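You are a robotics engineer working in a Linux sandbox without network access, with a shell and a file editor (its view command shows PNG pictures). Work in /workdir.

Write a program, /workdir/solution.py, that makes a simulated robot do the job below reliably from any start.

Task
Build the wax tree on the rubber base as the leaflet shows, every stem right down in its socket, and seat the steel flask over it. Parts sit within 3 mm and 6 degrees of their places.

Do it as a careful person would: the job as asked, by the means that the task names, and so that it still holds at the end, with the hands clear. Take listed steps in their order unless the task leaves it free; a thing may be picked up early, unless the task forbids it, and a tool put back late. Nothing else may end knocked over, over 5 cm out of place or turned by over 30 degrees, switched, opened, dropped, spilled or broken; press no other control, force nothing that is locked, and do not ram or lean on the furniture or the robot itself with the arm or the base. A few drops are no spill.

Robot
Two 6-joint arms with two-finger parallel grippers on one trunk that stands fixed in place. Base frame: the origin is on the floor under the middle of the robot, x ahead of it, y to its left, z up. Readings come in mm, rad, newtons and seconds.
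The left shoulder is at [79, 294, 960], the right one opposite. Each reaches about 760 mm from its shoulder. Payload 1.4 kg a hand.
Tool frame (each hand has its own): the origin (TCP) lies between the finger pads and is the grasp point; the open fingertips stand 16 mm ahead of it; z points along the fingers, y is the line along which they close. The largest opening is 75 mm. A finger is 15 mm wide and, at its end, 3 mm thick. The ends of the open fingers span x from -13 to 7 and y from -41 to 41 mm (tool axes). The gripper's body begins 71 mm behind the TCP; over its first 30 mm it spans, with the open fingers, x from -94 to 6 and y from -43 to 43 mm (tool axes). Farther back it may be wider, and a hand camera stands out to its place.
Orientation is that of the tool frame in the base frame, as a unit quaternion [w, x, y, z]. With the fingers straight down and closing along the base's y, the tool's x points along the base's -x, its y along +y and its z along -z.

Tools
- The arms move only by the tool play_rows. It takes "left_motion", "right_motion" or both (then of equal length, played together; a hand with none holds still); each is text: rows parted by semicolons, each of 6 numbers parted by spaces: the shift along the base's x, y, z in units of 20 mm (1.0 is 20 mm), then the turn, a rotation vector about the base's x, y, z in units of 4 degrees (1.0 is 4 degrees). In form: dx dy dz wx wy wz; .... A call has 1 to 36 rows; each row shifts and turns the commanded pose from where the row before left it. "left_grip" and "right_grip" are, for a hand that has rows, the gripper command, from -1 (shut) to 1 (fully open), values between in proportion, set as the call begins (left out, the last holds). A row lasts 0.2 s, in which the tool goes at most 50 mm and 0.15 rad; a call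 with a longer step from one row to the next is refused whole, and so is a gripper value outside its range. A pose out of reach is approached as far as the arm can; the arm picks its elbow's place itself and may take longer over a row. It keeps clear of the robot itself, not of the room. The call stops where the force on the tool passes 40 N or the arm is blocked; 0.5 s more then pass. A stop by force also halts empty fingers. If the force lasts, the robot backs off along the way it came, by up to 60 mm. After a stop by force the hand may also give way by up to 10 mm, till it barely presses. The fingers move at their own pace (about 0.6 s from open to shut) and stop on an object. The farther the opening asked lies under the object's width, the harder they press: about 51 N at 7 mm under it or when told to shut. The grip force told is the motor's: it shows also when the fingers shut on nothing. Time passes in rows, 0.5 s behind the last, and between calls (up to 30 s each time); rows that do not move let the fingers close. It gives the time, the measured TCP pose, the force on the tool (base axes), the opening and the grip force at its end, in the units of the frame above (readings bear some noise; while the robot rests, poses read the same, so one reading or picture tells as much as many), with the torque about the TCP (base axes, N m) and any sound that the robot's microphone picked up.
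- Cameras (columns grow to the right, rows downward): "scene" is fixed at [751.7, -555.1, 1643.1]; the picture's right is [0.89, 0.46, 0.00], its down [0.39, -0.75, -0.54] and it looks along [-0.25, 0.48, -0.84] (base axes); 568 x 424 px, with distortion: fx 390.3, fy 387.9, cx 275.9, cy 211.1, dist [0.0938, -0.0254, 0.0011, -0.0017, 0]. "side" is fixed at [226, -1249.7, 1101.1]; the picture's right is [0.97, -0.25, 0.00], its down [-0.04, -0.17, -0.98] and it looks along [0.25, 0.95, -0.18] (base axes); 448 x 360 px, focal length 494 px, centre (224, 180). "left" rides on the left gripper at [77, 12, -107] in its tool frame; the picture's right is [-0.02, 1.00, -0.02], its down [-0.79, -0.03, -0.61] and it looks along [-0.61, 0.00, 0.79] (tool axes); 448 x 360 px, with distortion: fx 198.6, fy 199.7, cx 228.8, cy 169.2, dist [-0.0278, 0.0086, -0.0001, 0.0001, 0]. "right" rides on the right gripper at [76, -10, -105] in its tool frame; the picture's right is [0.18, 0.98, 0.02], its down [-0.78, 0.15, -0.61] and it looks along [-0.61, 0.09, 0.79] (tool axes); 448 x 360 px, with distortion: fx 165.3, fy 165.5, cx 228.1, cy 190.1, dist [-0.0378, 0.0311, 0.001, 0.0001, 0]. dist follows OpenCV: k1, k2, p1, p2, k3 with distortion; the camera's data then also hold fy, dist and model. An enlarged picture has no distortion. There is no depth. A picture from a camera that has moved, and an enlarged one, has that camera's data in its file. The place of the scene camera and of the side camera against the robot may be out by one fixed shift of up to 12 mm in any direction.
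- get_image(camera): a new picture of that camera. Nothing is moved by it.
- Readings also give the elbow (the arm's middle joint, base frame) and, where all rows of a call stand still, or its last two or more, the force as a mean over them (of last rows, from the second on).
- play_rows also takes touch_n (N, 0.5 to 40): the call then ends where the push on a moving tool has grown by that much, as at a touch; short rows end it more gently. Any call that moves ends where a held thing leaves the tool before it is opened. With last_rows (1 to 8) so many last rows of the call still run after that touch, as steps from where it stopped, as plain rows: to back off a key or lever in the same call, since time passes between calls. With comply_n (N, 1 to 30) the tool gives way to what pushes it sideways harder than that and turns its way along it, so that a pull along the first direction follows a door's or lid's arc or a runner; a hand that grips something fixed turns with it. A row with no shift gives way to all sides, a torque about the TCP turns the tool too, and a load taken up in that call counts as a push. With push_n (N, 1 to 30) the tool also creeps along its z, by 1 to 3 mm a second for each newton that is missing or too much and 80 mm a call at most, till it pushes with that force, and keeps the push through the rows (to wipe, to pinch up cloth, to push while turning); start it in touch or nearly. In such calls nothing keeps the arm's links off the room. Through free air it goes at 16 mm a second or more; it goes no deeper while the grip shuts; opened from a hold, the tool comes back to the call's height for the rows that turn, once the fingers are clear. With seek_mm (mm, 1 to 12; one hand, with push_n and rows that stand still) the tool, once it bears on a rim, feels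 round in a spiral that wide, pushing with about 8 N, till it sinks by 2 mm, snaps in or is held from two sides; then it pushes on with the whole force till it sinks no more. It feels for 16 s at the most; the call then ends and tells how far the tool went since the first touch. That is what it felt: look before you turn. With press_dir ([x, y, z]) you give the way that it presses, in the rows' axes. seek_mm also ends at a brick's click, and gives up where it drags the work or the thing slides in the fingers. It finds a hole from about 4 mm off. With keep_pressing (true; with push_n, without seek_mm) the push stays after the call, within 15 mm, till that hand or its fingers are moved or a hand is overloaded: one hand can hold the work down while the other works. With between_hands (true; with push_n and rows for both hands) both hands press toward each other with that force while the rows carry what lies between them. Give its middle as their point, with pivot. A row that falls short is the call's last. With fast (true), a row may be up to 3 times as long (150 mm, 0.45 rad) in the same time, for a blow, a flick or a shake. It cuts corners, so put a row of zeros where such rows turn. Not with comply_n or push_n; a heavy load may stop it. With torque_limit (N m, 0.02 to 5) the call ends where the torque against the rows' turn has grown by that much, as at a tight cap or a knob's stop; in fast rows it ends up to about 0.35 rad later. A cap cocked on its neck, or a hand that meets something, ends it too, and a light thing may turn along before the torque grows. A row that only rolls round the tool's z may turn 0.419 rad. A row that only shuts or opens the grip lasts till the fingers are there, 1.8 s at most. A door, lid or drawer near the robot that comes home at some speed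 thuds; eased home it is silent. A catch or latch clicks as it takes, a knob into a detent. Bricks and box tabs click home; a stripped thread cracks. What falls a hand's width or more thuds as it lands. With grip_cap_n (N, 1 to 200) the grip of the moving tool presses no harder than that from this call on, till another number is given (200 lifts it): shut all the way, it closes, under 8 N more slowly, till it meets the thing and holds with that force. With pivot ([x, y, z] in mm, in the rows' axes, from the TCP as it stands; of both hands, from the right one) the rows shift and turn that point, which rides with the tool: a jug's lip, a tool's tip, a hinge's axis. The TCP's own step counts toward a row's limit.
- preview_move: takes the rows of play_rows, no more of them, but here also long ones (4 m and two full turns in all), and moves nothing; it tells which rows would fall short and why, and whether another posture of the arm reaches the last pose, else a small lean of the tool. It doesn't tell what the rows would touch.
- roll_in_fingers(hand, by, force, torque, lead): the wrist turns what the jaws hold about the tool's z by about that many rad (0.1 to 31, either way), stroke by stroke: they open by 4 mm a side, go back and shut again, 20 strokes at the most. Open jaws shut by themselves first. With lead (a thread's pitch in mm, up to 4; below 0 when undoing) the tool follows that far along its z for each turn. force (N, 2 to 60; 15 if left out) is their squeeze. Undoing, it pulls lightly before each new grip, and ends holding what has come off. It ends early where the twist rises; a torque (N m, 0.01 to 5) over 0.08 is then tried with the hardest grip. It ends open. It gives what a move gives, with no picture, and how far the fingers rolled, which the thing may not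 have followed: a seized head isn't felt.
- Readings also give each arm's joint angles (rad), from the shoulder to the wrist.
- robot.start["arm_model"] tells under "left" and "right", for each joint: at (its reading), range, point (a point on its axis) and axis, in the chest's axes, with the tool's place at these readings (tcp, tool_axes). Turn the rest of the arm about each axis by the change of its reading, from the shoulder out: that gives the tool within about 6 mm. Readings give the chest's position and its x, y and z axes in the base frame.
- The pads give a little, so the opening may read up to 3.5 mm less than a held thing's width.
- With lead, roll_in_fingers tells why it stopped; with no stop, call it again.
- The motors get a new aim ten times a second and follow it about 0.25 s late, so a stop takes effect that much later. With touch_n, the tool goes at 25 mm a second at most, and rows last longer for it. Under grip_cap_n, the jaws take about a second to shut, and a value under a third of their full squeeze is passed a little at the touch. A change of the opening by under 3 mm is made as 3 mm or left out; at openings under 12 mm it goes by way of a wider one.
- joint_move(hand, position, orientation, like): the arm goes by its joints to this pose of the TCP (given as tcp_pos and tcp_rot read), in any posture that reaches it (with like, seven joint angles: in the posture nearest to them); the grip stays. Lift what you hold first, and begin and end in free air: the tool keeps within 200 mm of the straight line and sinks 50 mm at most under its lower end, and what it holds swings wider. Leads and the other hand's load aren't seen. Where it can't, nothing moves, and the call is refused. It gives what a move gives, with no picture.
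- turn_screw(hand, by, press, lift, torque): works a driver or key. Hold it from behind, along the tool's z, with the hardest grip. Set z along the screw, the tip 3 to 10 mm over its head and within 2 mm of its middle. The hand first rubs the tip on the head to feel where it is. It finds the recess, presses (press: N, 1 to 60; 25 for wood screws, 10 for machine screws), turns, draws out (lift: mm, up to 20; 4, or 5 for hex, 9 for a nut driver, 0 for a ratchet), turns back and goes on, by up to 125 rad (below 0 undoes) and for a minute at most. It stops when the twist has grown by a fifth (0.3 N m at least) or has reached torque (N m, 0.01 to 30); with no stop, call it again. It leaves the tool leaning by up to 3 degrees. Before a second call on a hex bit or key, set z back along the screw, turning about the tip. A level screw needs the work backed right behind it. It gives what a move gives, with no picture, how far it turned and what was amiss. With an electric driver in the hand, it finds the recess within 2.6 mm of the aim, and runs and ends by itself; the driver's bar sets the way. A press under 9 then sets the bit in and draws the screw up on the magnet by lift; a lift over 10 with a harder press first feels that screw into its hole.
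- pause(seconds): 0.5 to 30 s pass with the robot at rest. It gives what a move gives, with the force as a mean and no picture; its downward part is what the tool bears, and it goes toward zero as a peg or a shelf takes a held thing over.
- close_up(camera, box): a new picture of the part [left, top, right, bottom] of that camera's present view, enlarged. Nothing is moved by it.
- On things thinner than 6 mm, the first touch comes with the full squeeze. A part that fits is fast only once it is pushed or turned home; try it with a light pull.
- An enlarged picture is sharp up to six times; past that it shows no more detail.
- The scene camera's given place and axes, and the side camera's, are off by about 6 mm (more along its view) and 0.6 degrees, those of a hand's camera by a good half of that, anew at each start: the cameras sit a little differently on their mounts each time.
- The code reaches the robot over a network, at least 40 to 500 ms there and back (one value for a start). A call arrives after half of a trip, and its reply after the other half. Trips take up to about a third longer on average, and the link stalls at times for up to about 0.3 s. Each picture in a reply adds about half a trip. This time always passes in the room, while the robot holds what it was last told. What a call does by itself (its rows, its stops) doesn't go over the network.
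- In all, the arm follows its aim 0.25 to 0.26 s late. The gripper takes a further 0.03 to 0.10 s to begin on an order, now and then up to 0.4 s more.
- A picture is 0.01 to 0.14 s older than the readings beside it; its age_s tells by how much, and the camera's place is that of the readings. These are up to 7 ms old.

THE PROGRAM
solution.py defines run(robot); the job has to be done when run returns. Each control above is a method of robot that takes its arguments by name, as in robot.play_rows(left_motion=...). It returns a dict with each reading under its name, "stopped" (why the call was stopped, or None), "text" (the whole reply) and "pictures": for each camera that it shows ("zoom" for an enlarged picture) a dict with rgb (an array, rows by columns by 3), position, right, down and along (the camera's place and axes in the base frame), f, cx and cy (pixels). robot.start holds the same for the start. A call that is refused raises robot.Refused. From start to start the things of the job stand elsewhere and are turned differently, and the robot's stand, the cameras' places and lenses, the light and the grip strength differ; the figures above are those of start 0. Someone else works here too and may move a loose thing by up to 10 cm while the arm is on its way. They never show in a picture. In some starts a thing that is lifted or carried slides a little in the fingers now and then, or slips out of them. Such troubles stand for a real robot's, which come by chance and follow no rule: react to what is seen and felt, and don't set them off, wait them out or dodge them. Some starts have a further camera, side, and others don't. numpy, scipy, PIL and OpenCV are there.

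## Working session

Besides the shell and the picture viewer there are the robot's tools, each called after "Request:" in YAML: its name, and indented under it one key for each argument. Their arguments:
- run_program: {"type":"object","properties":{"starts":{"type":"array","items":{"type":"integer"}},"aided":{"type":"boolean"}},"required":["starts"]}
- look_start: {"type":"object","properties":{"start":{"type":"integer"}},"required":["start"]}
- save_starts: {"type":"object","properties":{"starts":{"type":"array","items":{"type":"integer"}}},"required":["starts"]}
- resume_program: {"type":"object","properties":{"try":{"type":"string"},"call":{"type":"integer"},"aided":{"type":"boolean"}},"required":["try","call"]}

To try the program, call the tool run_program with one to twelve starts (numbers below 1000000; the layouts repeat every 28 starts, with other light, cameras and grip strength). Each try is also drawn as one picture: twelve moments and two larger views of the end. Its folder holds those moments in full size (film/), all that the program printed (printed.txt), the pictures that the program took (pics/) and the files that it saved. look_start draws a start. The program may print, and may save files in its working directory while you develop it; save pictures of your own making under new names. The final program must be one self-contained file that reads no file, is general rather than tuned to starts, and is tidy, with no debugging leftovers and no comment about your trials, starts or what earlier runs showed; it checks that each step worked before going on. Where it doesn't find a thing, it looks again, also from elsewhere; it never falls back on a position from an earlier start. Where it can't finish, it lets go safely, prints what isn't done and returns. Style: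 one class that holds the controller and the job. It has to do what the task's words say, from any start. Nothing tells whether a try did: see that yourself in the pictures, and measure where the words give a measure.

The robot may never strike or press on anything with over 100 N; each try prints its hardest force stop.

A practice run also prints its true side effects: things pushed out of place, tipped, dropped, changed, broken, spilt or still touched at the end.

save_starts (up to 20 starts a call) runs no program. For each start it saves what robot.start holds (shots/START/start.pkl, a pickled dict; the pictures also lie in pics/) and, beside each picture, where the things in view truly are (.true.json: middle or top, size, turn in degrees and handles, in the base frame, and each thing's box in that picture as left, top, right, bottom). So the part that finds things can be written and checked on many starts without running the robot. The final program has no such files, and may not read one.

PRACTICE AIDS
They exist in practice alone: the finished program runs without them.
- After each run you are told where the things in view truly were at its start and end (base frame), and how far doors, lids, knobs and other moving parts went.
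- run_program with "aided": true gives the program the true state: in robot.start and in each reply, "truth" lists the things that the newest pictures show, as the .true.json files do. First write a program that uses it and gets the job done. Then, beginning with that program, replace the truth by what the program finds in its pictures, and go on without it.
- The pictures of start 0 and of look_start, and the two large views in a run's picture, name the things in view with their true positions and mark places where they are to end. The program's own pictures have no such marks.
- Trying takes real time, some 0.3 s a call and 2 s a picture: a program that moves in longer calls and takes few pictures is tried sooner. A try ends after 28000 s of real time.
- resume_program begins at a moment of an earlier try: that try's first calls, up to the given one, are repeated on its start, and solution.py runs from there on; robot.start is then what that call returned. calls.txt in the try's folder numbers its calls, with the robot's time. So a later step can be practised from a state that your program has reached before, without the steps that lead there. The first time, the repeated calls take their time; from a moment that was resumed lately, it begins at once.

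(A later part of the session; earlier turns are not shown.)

```bash
cd /workdir && cat src/i_plan.py src/g_move.py
```

```text
    # ------------------------------------------------------------ choosing grips and places

    def vary(self, costs):
        """Costs, upset the more the more steps have just failed, so that the next try differs."""
        return costs + min(self.failures, 4) * (2 * self.random.random() + self.random.random(np.shape(costs)))

    def grip_costs(self, arm, tools, widths, cost, lift, opening, obstacles, held=False, wary=False):
        """Adds what it costs to have the tool at each pose, to come or go with open fingers and to lift.

        A grip that is held already may do with smaller margins. A wary hand keeps out of
        room that has not been seen to be free, unless looking again and again has not helped.
        """
        stages = joints(arm, np.array([tools, tools @ shift(-STANDOFF * Z), shift(lift) @ tools]))
        spare, deepest = leeway(arm, stages).min(0), 5 + 15 * max(self.failures - 1, 0) if wary else np.inf
        cost = cost + np.where(spare > 0.02 - 0.06 * held, 0.25 / np.maximum(spare, 0.02), np.inf)
        for snag in self.snags[-6:] * wary:
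            cost = cost + 8 * np.exp(-np.sum(((tools @ shift(-STANDOFF * Z) @ arm.mount)[..., :3, 3] - snag) ** 2, axis=-1) / 50 ** 2)
        for q, weight in zip(stages, (10, 5, 3)):
            live = np.isfinite(cost)
            if live.any():
                spans = [np.broadcast_to(span, live.shape)[live] for span in (widths, widths + opening)]
                room, dip = self.clearance(bulk(arm, q[live], *spans), obstacles)
                cost[live] += np.where((room > 1 - 1.5 * held) & (dip < deepest), weight / np.clip(room, 1, 25), np.inf) + np.sqrt(dip)
        return cost

    def has_room(self, arm, thing, T, width, opening, slack=1):
        """Whether a hand can get to a pose round a part that is not quite where it was planned."""
        q = joints(arm, T)
        return leeway(arm, q) > -0.05 * slack and self.clearance(bulk(arm, q, width, width + opening), self.obstacles(thing))[0][0] > -0.5 * slack ** 2

    def lift_for(self, thing):
        return (45 if thing.kind is FLASK else 30) * Z if thing.parent is self.bench else (thing.seat.clear + 20) * self.world(thing)[:3, 2]

    def taking_costs(self, arm, thing, T, lift=30 * Z):
        kind, grips = thing.kind, thing.kind.grips
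        costs = np.where(grips.rough & (self.is_in_rack(thing) or thing.parent in self.things), np.inf, own_costs(kind))
        return self.grip_costs(arm, T @ kind.twins[:, None] @ grips.T, grips.width, costs, lift, grips.opening, self.obstacles(thing), wary=True)

    def fitting_costs(self, arm, seat, tree=(), gone=(), held=False):
        """What each twin of each grip, or of the grip that is held, costs at a seat. The hand's camera should see the part's tip."""
        kind, T = seat.kind, self.world(seat.parent) @ seat.T
        grips = Record(T=inverse(arm.load.T)[None], width=arm.width, rough=arm.grip.rough) if held else kind.grips
        tools, ousted = T @ kind.twins[:, None] @ grips.T, [thing for thing in self.things if thing.seat is seat or thing.kind is kind is BASE]
        obstacles = self.obstacles(*ousted, *gone) + [apply(item.T, studs(item.shape, 5)) for item in tree]
        if seat.parent is self.bench:
            return self.grip_costs(arm, tools, grips.width, 0, 25 * Z, OPEN_TO_LEAVE, obstacles, held)
        cost = self.grip_costs(arm, tools, grips.width, np.where(grips.rough, np.inf, 0), (seat.clear + 22) * T[:3, 2], OPEN_TO_LEAVE, obstacles, held)
        live = np.isfinite(cost)
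        if kind is not FLASK:
            cost += 10 * ~in_view(arm.camera.lens, (inverse(tools @ arm.mount) @ T @ shift(kind.tip - 15 * Z))[..., :3, 3], 0.02)
        if kind in TIERS and live.any():
            marks = apply(T, kind.tip + seat.depth * Z + np.array([(0, y, z) for y in (-4, 4) for z in (2, 9)]))
            tree = tree or [item for item in self.scenery() if item.owner and item.owner.seat and item.owner not in ousted]
            cost[live] += 10 * (1 - visible_share(marks, (tools[live] @ arm.mount)[:, :3, 3], tree))
        return cost

    def ways_to_fit(self, thing, T, lift, fitting):
        """For each seat, given its fitting costs: the cheapest way to get a part there from T, as (cost, arm, grip)."""
        kind, ways = thing.kind, [[] for _ in fitting]
        for arm in self.arms:
            taking = self.vary(self.taking_costs(arm, thing, T, lift))
            for costs, found in zip(fitting, ways):
                onward = np.minimum(onward_costs(arm, kind, taking.min(0), costs), relay_costs(kind))
                found.append(((taking + onward).min(), arm, cheapest(kind, kind.grips, taking + onward)))
        return [min(found, key=lambda way: way[0]) for found in ways]

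    def seat_costs(self, seat):
        return {arm: self.fitting_costs(arm, seat).min(0) for arm in self.arms}

    def meeting(self, giver, costs):
        """The cheapest way to pass on what a hand holds, given what each grip costs the other: (cost, the giver's posture, that grip)."""
        taker, kind = giver.other, giver.load.kind
        offers = np.tile(np.eye(4), (50000, 1, 1))
        offers[:, :3, :3] = Rotation.random(len(offers), self.random).as_matrix()
        offers[:, :3, 3] = self.random.uniform([280, -150, 80], [540, 150, 320], (len(offers), 3)) + self.bench.T[:3, 3]
        giving = joints(giver, np.array([offers, offers @ shift(-STANDOFF * Z)]))
        live = leeway(giver, giving).min(0) > 0.25
        offers, giving, obstacles, best = offers[live], giving[:, live], self.obstacles(), (np.inf, None, None)
        ease = 0.08 * np.abs(giving[0] - giver.goal).sum(1)
        ease += (offers[:, 2, 3] - self.bench.T[2, 3] - 80) / 150 + 2 * np.exp(-self.room_for()[cells(offers[:, :3, 3])] / 30)  # best low over the bare bench
        for _ in range(40):
            cost, grip = PASSING_COST + costs.min(), cheapest(kind, kind.grips, costs)
            if cost + 2 >= best[0]:
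                break
            costs.flat[costs.argmin()] = np.inf
            taking = joints(taker, np.array([offers @ giver.load.T @ grip.T @ shift(-back * Z) for back in (0, STANDOFF)]))
            spare = np.minimum(leeway(taker, taking), leeway(giver, giving)).min(0)
            effort = cost + ease + 0.3 / np.maximum(spare, 0.01)
            for n in np.argsort(effort)[:min(25, np.sum((spare > 0.1) & (effort + 0.5 < best[0])))]:
                bodies = bulk(giver, giving[:, n], 0, giver.width), bulk(taker, taking[:, n], 0, 30)
                rooms, dips = np.hstack([self.clearance(body, obstacles) for body in bodies])
                least = min(rooms.min() - 15, arms_distance(*bodies).min())
                total = effort[n] + 25 / np.clip(least, 1e-3, 30) + dips.max() / 5
                if least > 3 and total < best[0]:
                    best = total, giving[0, n], grip
                    self.note = round(cost, 1), round(least), offers[n, :3, 3].round()  # DEV
        return best

    def way_to_pass(self, giver, fitting):
        """The cheapest meeting from which a ring gets to its seat: in the other hand or, if need be, by being passed back."""
        kind = giver.load.kind
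        costs = self.vary(passing_costs(giver, kind, giver.load.T, giver.width, min(giver.grip.opening, OPEN_TO_LEAVE)))
        way = self.meeting(giver, costs + fitting[giver.other])
        if way[0] > RELAY_COST - 8:
            way = self.meeting(giver, costs + onward_costs(giver.other, kind, costs.min(0), fitting))
        return way

    def room_for(self, *things):
        """For each cell of the bench, how far it is from all but some parts and the bare top."""
        free = cv2.morphologyEx((self.bare > 1).astype(np.uint8), cv2.MORPH_CLOSE, np.ones((3, 3)))
        for points in self.obstacles(*things):
            free[cells(points)] = 0
        return CELL * cv2.distanceTransform(free, cv2.DIST_L2, 5)

    def way_to_swivel(self, thing):
        """The cheapest way to swivel a ring that stands in the rack: (cost, arm, prod, push)."""
        T, ways = self.world(thing), []
        for arm in self.arms:
            costs = self.vary(self.grip_costs(arm, T @ thing.kind.twins[:, None] @ PRODS.T, 0, 0, 0 * Z, 0, self.obstacles(thing), wary=True))
            prod = cheapest(thing.kind, PRODS, costs)
            ways.append((costs.min(), arm, prod, -13 * np.sign(prod.T[1, 3]) * T[:3, 1]))
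        return min(ways, key=lambda way: way[0])

    def way_to_draw(self, thing):
        """The cheapest way to draw a lying ring nearer and into the open: (cost, arm, hook, pull)."""
        kind, T, room, obstacles, best = thing.kind, self.world(thing), self.room_for(thing), self.obstacles(thing), (np.inf,)
        tools = T @ kind.twins[:, None] @ hooks(kind).T
        for arm, angle in itertools.product(self.arms, range(0, 360, 15)):
            pulls, costs = apply(turn(angle * DEG * Z), np.outer(range(0, 76, 15), X)), 0
            rooms = np.minimum(room[cells(T[:3, 3] + pulls)], 60)
            bother = 0.4 * np.maximum(np.linalg.norm((T[:3, 3] + pulls - arm.foot)[:, :2], axis=1) - EASY_REACH, 0) - 0.3 * rooms
            for k in range(1, len(pulls)):
                if rooms[k] < min(rooms[0] - 3, 20) or bother[k:].min() >= bother[0]:
                    break
                costs = np.maximum(costs, self.grip_costs(arm, tools, 0, hooks(kind).cost, pulls[k], 0, obstacles, wary=True))
                if k > 1 and bother[k] < bother[0]:
                    total = self.vary(2 * costs + bother[k])
                    best = min(best, (total.min(), arm, cheapest(kind, hooks(kind), total), pulls[k]), key=lambda way: way[0])
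        return best

    def free_spots(self, thing, count, movable=()):
        """Places on the bare bench with room for a part, well apart, the handiest for both arms first."""
        room = self.room_for(thing, *movable) - min(thing.kind.shape.radius, 57)
        cost = np.where(room > 8, np.linalg.norm(BENCH_GRID - HANDY_PLACE, axis=-1) - 2 * np.minimum(room, 45), np.inf)
        spots = []
        while len(spots) < count and cost.min() < np.inf:
            spots.append(BENCH_GRID.reshape(-1, 3)[cost.argmin()])
            cost[np.linalg.norm(BENCH_GRID - spots[-1], axis=-1) < 40] = np.inf
        return spots

    def bench_seat(self, kind, spot, yaw, rest=None):
        rest = rest or kind.rests[0]
        return Record(rest=rest, **vars(make_seat(kind, self.bench, shift(spot - FALL_HEIGHT * (rest in kind.falls) * Z) @ turn(yaw * Z) @ rest.T, 0)))

    def way_to_relay(self, arm, fitting):
        """The cheapest place to set a part down so that it can be taken anew with a grip that suits its seat: (cost, place, twin)."""
        thing, best = arm.load, (np.inf,)
        rests = thing.kind.rests[:1] + [thing.rest] * (thing.kind not in TIERS and thing.rest in thing.kind.falls)
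        for spot, (rest, yaw) in itertools.product(self.free_spots(thing, 5), [(rest, yaw) for rest in rests for yaw in rest.yaws[::2]]):
            place = self.bench_seat(thing.kind, spot, yaw, rest)
            costs = self.fitting_costs(arm, place, held=True)
            if costs.min() < np.inf:
                cost = 12 + costs.min() + self.ways_to_fit(thing, self.bench.T @ place.T, 30 * Z, [fitting])[0][0]
                best = min(best, (cost, place, thing.kind.twins[costs.argmin()]), key=lambda way: way[0])
        return best

    def small_parts(self, site=None):
        """The hubs and rings that lie loose on the bench, or only those that lie on a site for the base."""
        return [thing for thing in self.known() if thing.parent is self.bench and thing.kind in (HUB, *TIERS) and not thing.rest.holder
                and (not site or np.linalg.norm((self.surface(thing) - self.world(site)[:3, 3])[:, :2], axis=1).min() < 64)]

    def site_cost(self, site, fetching):
        """How hard it would be to clear a site, to build the tree there and to watch that. fetching is what a ring costs each hand."""
        base, blockers = Record(parent=self.bench, T=site.T), self.small_parts(site)
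        sprue = sprue_seat(base)
        hub = hub_seat(sprue, 0)
        tree = [prop(seat.kind.shape, self.world(seat)) for seat in (site, sprue, hub)]
        costs = [min(70, *[(self.fitting_costs(arm, seat, tree[:parts], [self.base, *blockers]) + own_costs(seat.kind)).min()
                           + 2 * fetching[arm] * (seat.parent is hub) for arm in self.arms])
                 for seat, parts in [(flask_seat(base), 1), (hub, 2)] + [(seat, 3) for seat in ring_seats(hub, TIERS[0])]]
        distance = max(np.linalg.norm((site.T[:3, 3] - arm.foot)[:2]) for arm in self.arms)
        return sum(costs) + sum(4 if thing.kind is HUB else 10 for thing in blockers) + max(distance - 500, 0) / 12
    # ------------------------------------------------------------ keeping clear

    def body(self, arm):
        return bulk(arm, arm.q, 0, arm.width)

    def is_laden(self, arm):
        """Whether an arm carries something that makes it sag and has to stay upright."""
        return bool(arm.load) and arm.load.kind in (BASE, FLASK)

    def obstacles(self, *but):
        """Points on all that stands on the bench, part by part."""
        return [self.surface(thing) for thing in self.known(*but, *[arm.load for arm in self.arms])]

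    def headroom(self, points):
        """Height of points over the bench and the holders."""
        tops = self.clutter[cells(points)]
        return points[..., 2] - self.bench.T[2, 3] - np.where(tops < LEVELS[2], tops, RACK_HEIGHT)

    def dip(self, points, radii=0):
        """How deep each set of points reaches into room where something might stand. Few things are tall, so it counts less high up."""
        height = points[..., 2] - self.bench.T[2, 3]
        return ((self.clutter[cells(points)] + radii - height) * np.minimum(np.exp(1 - height / 90), 1)).max(-1, initial=0)

    def clearance(self, body, obstacles, rival=None):
        """For each posture of an arm: its distance from what is known, and how deep it dips into what is not."""
        hand = hand_studs(body)
        room = np.minimum((self.headroom(hand) + GRAZE).min(1), (self.headroom(body.balls) - body.radii).min(1) - 3)
        room = np.minimum(room, trunk_distance(body))
        if rival:
            room = np.minimum(room, arms_distance(body, rival))
            obstacles = obstacles + list(hand_studs(rival))
        for points in obstacles:
            middle = points.mean(0)
            near = hand_distance(body, [middle])[:, 0] < np.linalg.norm(points - middle, axis=1).max() + np.where(room > 0, 30, -np.inf)
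            room[near] = np.minimum(room[near], hand_distance(body, points, near).min(1))
        if obstacles:
            room = np.minimum(room, arm_distance(body, np.vstack(obstacles)) - 5)
        return room, np.maximum(self.dip(hand[:, GRAZE == 0]), self.dip(body.balls, body.radii))

    def route(self, arm, q, rival=None):
        """A clear path to a posture, or None. If no plain way is clear, ways that swerve at random are tried."""
        obstacles, best = self.obstacles(), (np.inf, None)
        nearest = KDTree(np.vstack(obstacles + (list(hand_studs(rival)) if rival else []) + [np.zeros(3)]))
        for swerve, height, drawn_in in itertools.product(np.linspace(0, 0.3, 1 if self.is_laden(arm) else 10), (0, 70, 120, 180, 250, 330), (0, 90, 250)):
            if drawn_in and best[0] < 25 or swerve and best[0] < np.inf:
                continue
            vias = [raised(arm, end + self.random.normal(0, swerve, 6), self.bench.T[2, 3] + height, drawn_in) for end in (arm.goal, q)]
            path = eased_path(arm, [arm.goal, *vias, q], TRAVEL_PACE)
            body = bulk(arm, path, arm.width, arm.width)
            room, dip = self.clearance(body, obstacles, rival)
            low = apply(body.T @ arm.load.T, arm.load.kind.studs) if arm.load else apply(body.T, [16 * Z])
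            if arm.load:
                room = np.minimum(room, np.minimum(nearest.query(low, distance_upper_bound=60)[0] - (18 if self.is_laden(arm) else 4), self.headroom(low)).min(1))
            dip = np.maximum(dip, self.dip(low))
            cost = 0.1 * len(path) + np.sum(np.maximum(1 - room / 28, 0) ** 2) * 8 + dip.sum() / 15
            if room[-1] < -1.5 and not height + drawn_in + swerve: log("  END", room[-1].round(1), self.clearance(body, [])[0][-1].round(1), self.clearance(body, obstacles)[0][-1].round(1), rival and arms_distance(body, rival)[-1].round(1))  # DEV
            if room.min() > min(8, room[0] - 1.5, max(room[-1], -14 * self.is_laden(arm)) - 1.5) and cost < best[0]:
                best = cost, path
        return best[1]

    # ------------------------------------------------------------ moving

    def play(self, arm, aims, **options):
        """Sends postures as rows. The robot rounds each row, so the sum of what was sent is kept."""
        rows = []
        for T in tool_at(arm, np.array(aims)):
            distance, angle = gap(arm.sent, T)
            for left in range(int(max(distance / 48, angle / 0.145)) + 1, 0, -1):
                step, spin = np.round((T[:3, 3] - arm.sent[:3, 3]) / left, 1), np.round(rotvec(T @ inverse(arm.sent)) / left, 3)
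                arm.sent = pose((turn(spin) @ arm.sent)[:3, :3], arm.sent[:3, 3] + step)
                rows.append(" ".join(f"{value:.6f}" for value in np.r_[step / 20, spin / (4 * DEG)]))
        for first in range(0, len(rows), 36):
            reply = self.robot.play_rows(**{f"{arm.name}_motion": ";".join(rows[first:first + 36])}, **options)
            self.take_readings(reply)
            self.reply = reply  # DEV
            reason = reply["stopped"] or next((value for key, value in reply.items() if "out of reach" in key), None)
            if reason:
                self.start_afresh(arm, reply)
                raise RuntimeError(f"the {arm.name} arm was stopped: {reason}")

    def start_afresh(self, arm, reply):
        """After a stop it is unknown how far the command had got, so it is set to where the arm is."""
        arm.sent = tool_pose(reply, arm.name)
        with contextlib.suppress(self.robot.Refused):
            self.take_readings(self.robot.joint_move(hand=arm.name, position=reply[f"{arm.name}_tcp_pos"], orientation=reply[f"{arm.name}_tcp_rot"],
                                                     like=reply[f"{arm.name}_joint angles"]))
        self.relax(arm)

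    def relax(self, arm):
        """Makes the place where an arm has come to rest its goal, so that it presses on nothing."""
        arm.goal, arm.trim, arm.lead = arm.q, arm.read - arm.q, np.zeros(6)

    def follow(self, arm, postures, **options):
        """Moves through postures, one a row, leading each joint by as much as its friction holds it back."""
        if overreach(arm, np.array(postures)) > max(0.07, overreach(arm, arm.goal) + 0.03):
            raise RuntimeError(f"the {arm.name} arm does not reach that far")
        aims = []
        for q in postures:
            friction = arm.friction * [1, stretch(arm, q) / stretch(arm, arm.home), 1, 1, 1, 1]
            arm.lead, arm.goal = np.clip(arm.lead + 4 * (q - arm.goal), -friction, friction), q
            aims.append(np.clip(q + arm.lead + arm.trim, arm.ends[0] + 0.015, arm.ends[1] - 0.015))
        self.play(arm, aims + aims[-1:], **options)

    def slide(self, arm, T, pace=4.0):
        self.follow(arm, straight_path(arm, tool_at(arm, arm.goal), T, pace))

    def wiggle(self, arm, about, radius, twist):
        """Spirals the tool out and in again round the z of a frame, twisting to and fro about it."""
        T, share = tool_at(arm, arm.goal), np.linspace(0, 1, 30)
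        waves = np.sin(np.pi * share) ** 0.5 * np.array([np.cos(8 * np.pi * share), np.sin(8 * np.pi * share), np.sin(6 * np.pi * share)])
        self.follow(arm, [joints(arm, nudge(about, np.r_[radius * x, radius * y, 0, 0, 0, twist * z]) @ inverse(about) @ T) for x, y, z in waves.T])

    def set_opening(self, arm, width):
        self.follow(arm, [arm.goal], **{f"{arm.name}_grip": float(np.clip(width / 37.5 - 1, -1, 1))})

    def measure_friction(self, arm):
        """Comes to one posture from both sides: half the difference is what each joint's friction holds back."""
        centre, stops = arm.goal, []
        for side in (1, -1, 1, -1):
            self.follow(arm, [centre + side * share * np.array([0.05, -0.05, 0.06, -0.06, -0.06, 0.06]) for share in (0.5, 1, 1, *np.linspace(1, 0, 8))])
            stops.append(side * arm.read)
        arm.friction = np.abs(np.mean(stops, axis=0))

    def take_post(self, arm, focus, across, distance=190, rival=None, groups=(), scenery=(), loads=()):
        """Moves a hand, clear of the other arm and of where its load will be, to where its camera has a good view of a point.

        Each group of points should show among the scenery, best when seen along across: a direction, or the axes of a plane.
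        """
        q, eye = np.vstack([arm.goal, arm.lookouts.q]), np.concatenate([[self.world(arm.camera)], arm.lookouts.eye])
        seen = apply(inverse(eye), focus + 30 * np.vstack([np.eye(3), -np.eye(3)]))
        own = [prop(shape, pose()) for shape in (fingers(arm.width), fingers(0), PALM_SHAPE)] + [prop(thing.kind.shape, thing.T) for thing in self.carried_by(arm)]
        own = np.vstack([apply(inverse(arm.mount) @ item.T, item.shape.points)[item.shape.faces] for item in own])
        sees = in_view(arm.camera.lens, seen, 0.03).all(1)
        sees[sees] = (first_hits(own, seen[sees].reshape(-1, 3)).reshape(-1, 6) == 0).all(1)
        sight = eye[:, :3, 3] - focus
        cost = np.abs(np.linalg.norm(sight, axis=1) - distance) / 130 + 12 * ~sees + 0.5 * np.abs(q - arm.goal) @ [1, 1, 0.6, 0.3, 0.3, 0.2]
        cost += 4 * (1 - np.linalg.norm(unit(sight) @ np.atleast_2d(across).T, axis=1))
        cost = self.vary(cost)
        cost[0] -= 1
        shortlist = np.r_[np.argsort(cost)[:250], np.argsort(cost)[250::40]]
        room, dip = self.clearance(bulk(arm, q[shortlist], 0, 75), [*self.obstacles(), *loads], rival or self.body(arm.other))
        shortlist, cost = shortlist[room > 25], (cost[shortlist] + dip / 1.5 + 30 / np.maximum(room, 1))[room > 25]
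        for points in groups:
            framed = in_view(arm.camera.lens, apply(inverse(eye[shortlist]), points), 0.05).mean(1)
            cost += 5 * (2 - framed - visible_share(points, eye[shortlist, :3, 3], scenery))
        for index in shortlist[np.argsort(cost)[:6]]:
            if index == 0:
                return
            path = self.route(arm, q[index], self.body(arm.other))
            if path is not None:
                arm.trim = -arm.errors[0]
                return self.follow(arm, path)
        raise RuntimeError(f"the {arm.name} arm finds no way to make room")
```

```bash
cd /workdir && sed -n 225,315p src/h_hand.py
```

```text
    def misfit(self, thing, seat):
        """How far a part's tip is beside and above its place in a seat, and by how much the part leans and is twisted."""
        tip = shift(thing.kind.tip)
        miss = min((difference(self.world(seat.parent) @ seat.T @ twin @ tip, self.world(thing) @ tip) for twin in thing.kind.twins),
                   key=lambda miss: miss[3:] @ miss[3:])
        return Record(aside=np.hypot(*miss[:2]), height=miss[2], lean=np.hypot(*miss[3:5]), twist=abs(miss[5]),
                      all=miss,  # DEV
                      )

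    def sits_well(self, thing, grace=0):
        """Whether a part is right down in its seat and not twisted by more than a few degrees."""
        miss = self.misfit(thing, thing.seat)
        return miss.aside < 2.8 and miss.height < 2.5 and (thing.kind is FLASK or miss.twist < (3 + max(thing.refits, grace)) * DEG)

    def check_fit(self, arm, thing, seat, touched):
        hubs = [hub for hub in self.things if hub.kind is HUB and hub.seated]
        self.unsettle(thing, touched)
        self.unsettle(seat.parent, touched)
        self.observe(arm, thing, (hubs or [self.base]) * (thing.kind is HUB) + [seat.parent])
        self.note_fit(arm, thing, seat)  # DEV
        return self.misfit(thing, seat)

    def insert(self, arm, seat, twin):
        """Brings what a hand holds over a seat and down into it. Lets go only once it is seen to be in."""
        thing, kind = arm.load, arm.load.kind
        log("INSERT", kind.name, arm.name, (self.world(seat.parent) @ seat.T)[:3, 2])  # DEV

        def tool(height):
            return self.world(seat.parent) @ seat.T @ twin @ shift(height * Z) @ inverse(thing.T)

        mouth = tool(seat.depth) @ thing.T
        focus, axis = apply(mouth, kind.tip), mouth[:3, 2]
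        across = unit(np.cross(axis, (tool(seat.depth) @ arm.mount)[:3, 3] - focus))
        watched = [(thing, tool(height) @ thing.T) for height in {seat.depth, seat.clear}] + [(seat.parent, self.world(seat.parent))]
        self.arrive(arm, [tool(seat.clear + 22), tool(0), tool(seat.depth)], focus, watched, across)
        self.check_fit(arm, thing, seat, 0.5)
        self.make_up(arm, 1)
        if not self.line_up(arm, seat, tool):
            self.base.checked = False
            raise RuntimeError(f"the {kind.name} does not go in")
        self.attach(thing, seat.parent)
        thing.seat, thing.checked = seat, False
        self.release(arm)
        self.check_fit(arm, thing, seat, 2)
        thing.seated = self.sits_well(thing)
        if not thing.seated:
            thing.refits += 1
            raise RuntimeError(f"the {kind.name} sits badly")

    def line_up(self, arm, seat, tool):
        """Comes to a seat's mouth again and again till the part is right over it, then pushes it home. Tells whether it went in."""
        thing, axis = arm.load, self.world(seat)[:3, 2]
        height, run_up, held_off = seat.clear + 2, run_up_for(arm, tool(seat.depth), 12 * axis), 0
        for attempt in range(18):
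            arm.way_out = (seat.clear + 22 - height) * axis
            self.come_again(arm, tool(height), run_up)
            miss = self.check_fit(arm, thing, seat, 0.2)
            held_off = (held_off + 1) * (miss.height > height + 4)
            if held_off > 2 or not self.has_room(arm, thing, tool(0), arm.width, 0, slack=2.5):
                break
            if height > seat.depth + 2 and miss.aside < 4:
                height = max(height - 28, seat.depth + 2)
            elif miss.aside < thing.kind.catch * (0.8 + 0.03 * attempt) and miss.lean < 3 * DEG and not held_off:
                if self.push_home(arm, seat, tool):
                    return True
                continue
            self.make_up(arm, 0.6)
        return False

    def push_home(self, arm, seat, tool):
        """Pushes a part that hovers over its seat down, circling where it catches. Draws it out again if that fails or the seat gives way."""
        thing, place = arm.load, self.world(seat)
        axis, miss, stuck, stalls = place[:3, 2], self.misfit(thing, seat), False, 0
        aim = seat.depth - 5.5
        T = shift((aim - miss.height) * axis) @ tool_at(arm, arm.goal)
        while stalls < 3 and max(miss.aside, gap(place, self.world(seat))[0] - 1) < 1.5 + thing.kind.catch:
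            arm.way_out = (seat.clear + 22 - aim) * axis
            self.slide(arm, T, 1.8 if aim > seat.depth - 12 else 3)
            if stuck:
                self.wiggle(arm, self.world(thing), 1.5 + 0.7 * stalls, (1 if thing.kind in TIERS else 4 + 1.5 * stalls) * DEG)
            before, miss = miss, self.check_fit(arm, thing, seat, 1 + stuck)
            if aim < 0 and miss.height < 1.5 + 0.4 * stalls:
                return True
            stuck = miss.height > max(aim + 2.5, 1.5)
            stalls += stuck and miss.height > before.height - 1.5
            aim = max(miss.height - (3.5 + stalls if stuck else 5 if miss.height > seat.depth - 4.5 else 20), -2 - stalls)
            T = tool(aim)
        self.slide(arm, shift((seat.depth + 5 - aim) * axis) @ T, 3)
        return False
```

```bash
cd /workdir && cat src/b_kinds.py && grep -n "PALM\|def bulk\|def hand_distance\|def hand_studs\|GRAZE\|HAND_" src/*.py
```

```text
# ---------------------------------------------------------------- the parts (mm)

SOCKETS = [turn(k * 90 * DEG * Z) @ shift([15.11, 0, 13.64]) @ turn(35 * DEG * Y) for k in range(4)]
SOCKET_DEPTH = 7.5
HUB_HEIGHT = 34.0
BASE_HEIGHT = 22.0
SPRUE_LENGTH = 121.0
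SPRUE_DEPTH = 16.0
RACK_HEIGHT = 17.0
DISH_HEIGHT = 6.2
FALL_HEIGHT = 7.0  # about how high over the bench a part that has fallen may lie
FINGER = np.array([(-71, -94, 26), (-66, -94.7, 26), (-52, -58.3, 25.5), (-25, -34.8, 13.7), (-10.2, -22.7, 7.7),
                   (14, -4.5, 3.2), (16, -2, 2.7)])  # at each z: the least x and the thickness


def pinches(places, width, spots, cost=0.0, rough=False, opening=19.0, hover=0.0, press=0.0, angles=range(0, 360, 10)):
    """Grips that close along the y of each place, coming from some angles round it with the fingers wider by opening.

    spots lists where on the pads (x, z) the place may lie, and at what cost. A rough grip is good for fetching a thing
    but not for fitting it. The fingers are lined up by hover over the grip, then lowered and pressed on the bench by press.
    """
    return [Record(T=place @ turn(angle * DEG * Y) @ shift([-x, 0, -z]), width=width, opening=opening, cost=cost + extra, rough=rough, hover=hover, press=press)
            for place in places for angle in angles for x, z, extra in spots]


def wall(radius, height, angles=(0,)):
    """Places on a round wall, facing in and out."""
    return [turn(angle * DEG * Z) @ shift([0, radius, height]) @ turn(flip * Z) for angle in angles for flip in (0, np.pi)]


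def rest(T=np.eye(4), holder=0.0, wobble=0.3, rise=0.3):
    """A way to lie on the bench, or to stand in a holder of some height, give or take some degrees and mm."""
    return Record(T=T, holder=holder, wobble=wobble, doubt=spread((15, 15, rise), (wobble, wobble, 12), T))


def falls(shape, twins):
    """The ways in which a part may come to lie when it is dropped, on the bench or on something low."""
    corners, downs = shape.points[shape.faces], []
    points = shape.points - np.average(corners.sum(1) / 4, axis=0, weights=np.linalg.det(corners))
    for down in sorted(ConvexHull(points).equations[:, :3], key=lambda down: (points @ down).max()):
        tipped = unit(down + 0.35 * unit(np.cross(down, shape.normals[::3] + 0.01)))
        if (points @ tipped.T).max(0).min() > (points @ down).max() - 0.02 and all((twins[:, :3, :3] @ other @ down).max() < 0.95 for other in downs):
            downs.append(down)
            yield rest(pose(Rotation.align_vectors([-Z], [down])[0].as_matrix(), (FALL_HEIGHT + (shape.points @ down).max()) * Z), wobble=8, rise=8)


def table(grips):
    return Record(**{key: np.array([vars(grip)[key] for grip in grips]) for key in vars(grips[0])})


def define(name, colour, solids, grips, rests, spacing, folds, squeeze, catch, length=0.0, play=None, rolls=(), flips=()):
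    """A kind of part, with the ways to grip it and the ways in which it may lie on the bench.

    folds is its symmetry about z, flips are its other symmetries, and squeeze is the grip (N) that suits it. Its tip lies
    by length under its origin, and finds its way into a seat from as far off as catch. There it can still move by play.
    """
    shape, twins = mesh(*solids), np.array([flip @ turn(2 * np.pi * k / folds * Z) for flip in (pose(), *flips) for k in range(folds)])
    kind = Record(name=name, colour=colour, shape=shape, studs=studs(shape, spacing), twins=twins, rests=rests, falls=[*falls(shape, twins), *rolls],
                  squeeze=squeeze, catch=catch, play=play, tip=-length * Z, stem=6.5 - length if length else -np.inf, grips=table(grips))
    for way in kind.rests + kind.falls:
        half = 180 / (folds if abs(way.T[2, 2]) > 0.95 else 1)
        way.yaws = (np.arange(half, 3 * half, 15) % (2 * half) - half) * DEG
        hidden = np.array([-np.inf, -np.inf, way.holder - way.T[2, 3] if way.holder else -np.inf])
        way.seen = Record(colour=colour, stem=kind.stem, shape=mesh(*[(np.maximum(points, hidden + 0.01 * points * Z), faces) for points, faces in solids]))
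    return kind


def on_pad(points):
    """How far inside the edge of the pads some points of the tool's frame lie."""
    x, _, z = np.transpose(points)
    return np.min([7 - x, 0.8 * (x - np.interp(z, *FINGER.T[:2])), 16 - z, z + 10], axis=0)


def define_ring(name, colour, radius, width, rounding, head=(), head_width=0.0):
    """A ring pattern: its middle is the origin, its stem points down z, and y goes through its hole."""
    length = radius + 13
    corners = [(radius - rounding, 1), (8.65 + rounding, 1), (8.65 + rounding, -1), (radius - rounding, -1)]
    profile = [(r + rounding * np.cos(angle), side * (width / 2 - rounding) + rounding * np.sin(angle))
               for k, (r, side) in enumerate(corners) for angle in (k + np.arange(4) / 3) * 90 * DEG]
    solids = [lathe(profile, 32, turn(90 * DEG * X), hollow=True), *head,
              lathe([(1.17, -length), (1.47, 0.3 - length), (1.47, 1 - radius)], 12)]
    grips = pinches([pose()], width, [(5, 14, 0), (10, 11, 0.2), (2.5, 13, 0.1), (0, 15, 0.3), (4, 18, 0.8), (-4, 18, 1.2), (3, 21, 1.8)])
    if head:  # a head that is caught by the pads' edge is shot out like a pip
        depths = [on_pad(apply(inverse(grip.T), head[0][0])) for grip in grips]
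        grips = ([grip for grip, depth in zip(grips, depths) if depth.max() < -2]
                 + [Record(**vars(grip) | {"width": head_width}) for grip, depth in zip(grips, depths) if depth.mean() > 3.3])
    top = max(points[:, 2].max() for points, _ in solids)
    for (angle, outer), side in itertools.product([(angle, radius) for angle in range(-30, 46, 15)] + [(-90, top)], (90, -90)):
        place = turn(angle * DEG * Y) @ shift((outer + 7) / 2 * X) @ turn(side * DEG * Z)
        grips += pinches([place], outer - 7, [(-1, 14, 0.3), (2, 13.8, 0), (5, 14.5, 0.3), (7.8, 13.6, 2)], 1 + outer - radius + 4 * (angle > 30), True, 10.5, hover=9)
    stem = shift((4.5 - length) * Z)
    for grip in pinches([stem @ turn(angle * DEG * Y) @ turn(90 * DEG * Z) for angle in (-12, 0, 12)], 3, [(-1, 14.5, 0), (2.5, 14.5, 0), (6, 14.8, 0)],
                        0, True, 12, hover=9, press=1.5):
        grip.T = shift(-np.clip(3.5 + on_pad(apply(inverse(grip.T), solids[0][0])).max(), 0, 2.5) * Z) @ grip.T  # keeps the pads off the ring
        grips.append(grip)
    grips += pinches([stem @ turn(angle * DEG * Z) for angle in range(0, 180, 20)], 3, [(1.5, 11, 0)], 1, True, 12, angles=range(0, 360, 15))
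    lean = max(head_width - width, 0) / 4 / radius
    rests = [rest(shift((width / 2 + radius * lean) * Z) @ turn((90 * DEG - lean) * X), wobble=1.5),
             rest(shift((length + 7) * Z), RACK_HEIGHT, 2, 1.5)]
    if head:
        rests.append(rest(shift(head[-1][0][:, 2].max() * Z) @ turn(np.pi * X)))
    rolls = [rest(shift((radius + FALL_HEIGHT) * Z) @ turn(angle * DEG * Y), wobble=10, rise=8) for angle in range(65, 181, 23)]
    return define(name, colour, solids, grips, rests, spacing=3, folds=2, squeeze=20, catch=1.0, length=length, rolls=rolls)


SIGNET = define_ring("signet ring", "green", 11.45, 6.1, 0.9, head_width=10.8, head=[
    lathe([(6.45, 10.27), (6.95, 10.77), (6.95, 12.95), (6.45, 13.45)], 20, oval=0.777)])
BAND = define_ring("wide band", "blue", 10.93, 7.9, 0.7)
SOLITAIRE = define_ring("solitaire", "purple", 10.35, 3.95, 0.6, head_width=6.7, head=[
    lathe([(2.95, 10.3), (3.35, 10.7), (3.35, 11.9)], 12),
    *[lathe([(0.65, 11.4), (0.65, 14.6)], 6, turn(k * 60 * DEG * Z) @ shift(2.6 * X)) for k in range(6)]])
HUB = define("hub", "red",
             [lathe([(8.05, 0), (8.05, HUB_HEIGHT), (6.0, HUB_HEIGHT), (5.15, 33.15), (5.15, 0)], 4, hollow=True),
              *[lathe([(3.57, -11), (3.57, 0), (2.45, 0), (1.6, -0.85), (1.6, -8)], 16, T) for T in SOCKETS]],
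             pinches([shift(29.5 * Z)], 16.1, [(1, 9, 0), (1, 13, 1.5)])
             + pinches([shift(30.5 * Z) @ turn(a * DEG * Z) for a in range(0, 90, 15)], 22, [(2, 14, 0)], 3, True, hover=9, angles=np.arange(0, 360, 1.5)), [rest()],
             spacing=3.5, folds=4, squeeze=8, catch=1.3, play=spread(0.15, (0.5, 0.5, 1.5)))
SPRUE = define("sprue", "red", [lathe([(4.15, 0), (4.95, 0.8), (4.95, SPRUE_LENGTH - 1.45), (3.5, SPRUE_LENGTH)], 4)],
               [grip for z, cost in ((70, 0), (90, 0.3), (110, 0.8))
                for grip in pinches([shift(z * Z)], 9.9, [(-2, 3, 0), (1, 12, 1.5)], cost)],
               [rest(shift(4.95 * Z) @ turn(90 * DEG * X) @ shift(-60 * Z)), rest(shift(8 * Z), 28, 1, 1.5)],
               spacing=5, folds=4, squeeze=20, catch=0.9, play=spread((0.2, 0.2, 0.4), 1.2))
BASE = define("base", "black",
              [lathe([(56, 0.8), (56, 20), (53, 20), (50.5, 17.3), (50.5, DISH_HEIGHT), (22, DISH_HEIGHT), (13, BASE_HEIGHT)], 64),
               lathe([(5.05, BASE_HEIGHT - 1), (5.05, BASE_HEIGHT + 0.02)], 4)],
              pinches(wall(53.2, 16.5, range(0, 90, 15)), 5.5, [(1, 9, 0)]), [rest()],
              spacing=7, folds=4, squeeze=200, catch=5)
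FLASK = define("flask", "steel", [lathe([(50, 0), (50, 150), (48, 150), (48, 0)], 64, hollow=True)],
               pinches(wall(49, 140), 2, [(-1, 5, 0)]) + pinches(wall(47.7, 142), 4, [(2, 2, 5)]) + pinches(wall(47, 148), 6, [(1.5, -2, 0)], rough=True, angles=range(0, 360, 4)), [rest()],
               spacing=10, folds=24, squeeze=200, catch=2, flips=[shift(150 * Z) @ turn(np.pi * X)])
TIERS = (SIGNET, BAND, SOLITAIRE)
PARTS = (BASE, FLASK, SPRUE) + 3 * (HUB,) + 4 * TIERS


def make_seat(kind, parent, T, depth, clear=0.0):
    """A part's place on another. It goes in by depth, and is clear of the tree when lifted by clear."""
    return Record(kind=kind, parent=parent, T=T, depth=depth, clear=max(clear, depth))


@functools.cache
def sprue_seat(base):
    return make_seat(SPRUE, base, shift((BASE_HEIGHT - SPRUE_DEPTH) * Z), SPRUE_DEPTH)


@functools.cache
def hub_seat(sprue, tier):
    height = SPRUE_DEPTH + tier * HUB_HEIGHT
    return make_seat(HUB, sprue, shift(height * Z), SPRUE_LENGTH - height)


@functools.cache
def ring_seats(hub, kind):
    return [make_seat(kind, hub, T @ shift(-kind.tip - SOCKET_DEPTH * Z), SOCKET_DEPTH) for T in SOCKETS]


@functools.cache
def flask_seat(base):
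    return make_seat(FLASK, base, shift(DISH_HEIGHT * Z), 14, 132)


def cheapest(kind, grips, costs):
    """The best of a kind's grips in a table of costs by twin and grip."""
    twin, k = np.unravel_index(costs.argmin(), costs.shape)
    return Record(**{key: column[k] for key, column in vars(grips).items()} | {"T": kind.twins[twin] @ grips.T[k]})


@functools.lru_cache
def fingers(width, margin=0):
    """The two fingers at an opening, in the tool's frame, with a margin round the pads."""
    hollows = (4.8, 4.8, 2.5, 1.3, 0, 0, 0)
    return mesh(*[loft([[(x, side * (width / 2 + y), z) for x, y in ((7 + margin, inner), (7 + margin, outer), (least, outer), (least, inner))]
                        for (z, least, outer), inner in zip(FINGER + margin * np.array([1, -0.7, 0.3]), hollows)]) for side in (1, -1)])


@functools.lru_cache
def holder(height):
    """The wood round a part that stands in a holder."""
    return mesh(cuboid((-21, -21, 0), (21, 21, height)))


src/d_arm.py:9:PALM = np.array([(-94, -43, -101), (6, 43, -71)])
src/d_arm.py:10:PALM_SHAPE = mesh(cuboid(*PALM))
src/d_arm.py:11:PALM_STUDS = studs(PALM_SHAPE, 22)
src/d_arm.py:15:GRAZE = np.interp(np.r_[FINGER_STUDS[:, 2], PALM_STUDS[:, 2]], (-40, 5), (0, 4))  # fingertips may come nearer to the bench
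src/d_arm.py:118:def bulk(arm, q, narrow, wide):
src/d_arm.py:127:def hand_studs(body):
src/d_arm.py:129:    side = np.r_[np.sign(FINGER_STUDS[:, 1]), np.zeros(len(PALM_STUDS))]
src/d_arm.py:130:    return apply(body.T, np.vstack([FINGER_STUDS, PALM_STUDS]) + (side * (body.wide / 2 - 10))[..., None] * Y)
src/d_arm.py:138:def hand_distance(body, points, which=slice(None)):
src/d_arm.py:144:    return np.minimum(finger, box_distance(*[np.maximum(low - v, v - high) for v, low, high in zip((x, y, z), *PALM)]))
src/f_look.py:36:        return ([prop(fingers(arm.width, margin), body.T[0], "black", arm), prop(PALM_SHAPE, body.T[0], "black")]
src/g_move.py:27:        room = np.minimum((self.headroom(hand) + GRAZE).min(1), (self.headroom(body.balls) - body.radii).min(1) - 3)
src/g_move.py:38:        return room, np.maximum(self.dip(hand[:, GRAZE == 0]), self.dip(body.balls, body.radii))
src/g_move.py:131:        own = [prop(shape, pose()) for shape in (fingers(arm.width), fingers(0), PALM_SHAPE)] + [prop(thing.kind.shape, thing.T) for thing in self.carried_by(arm)]
```

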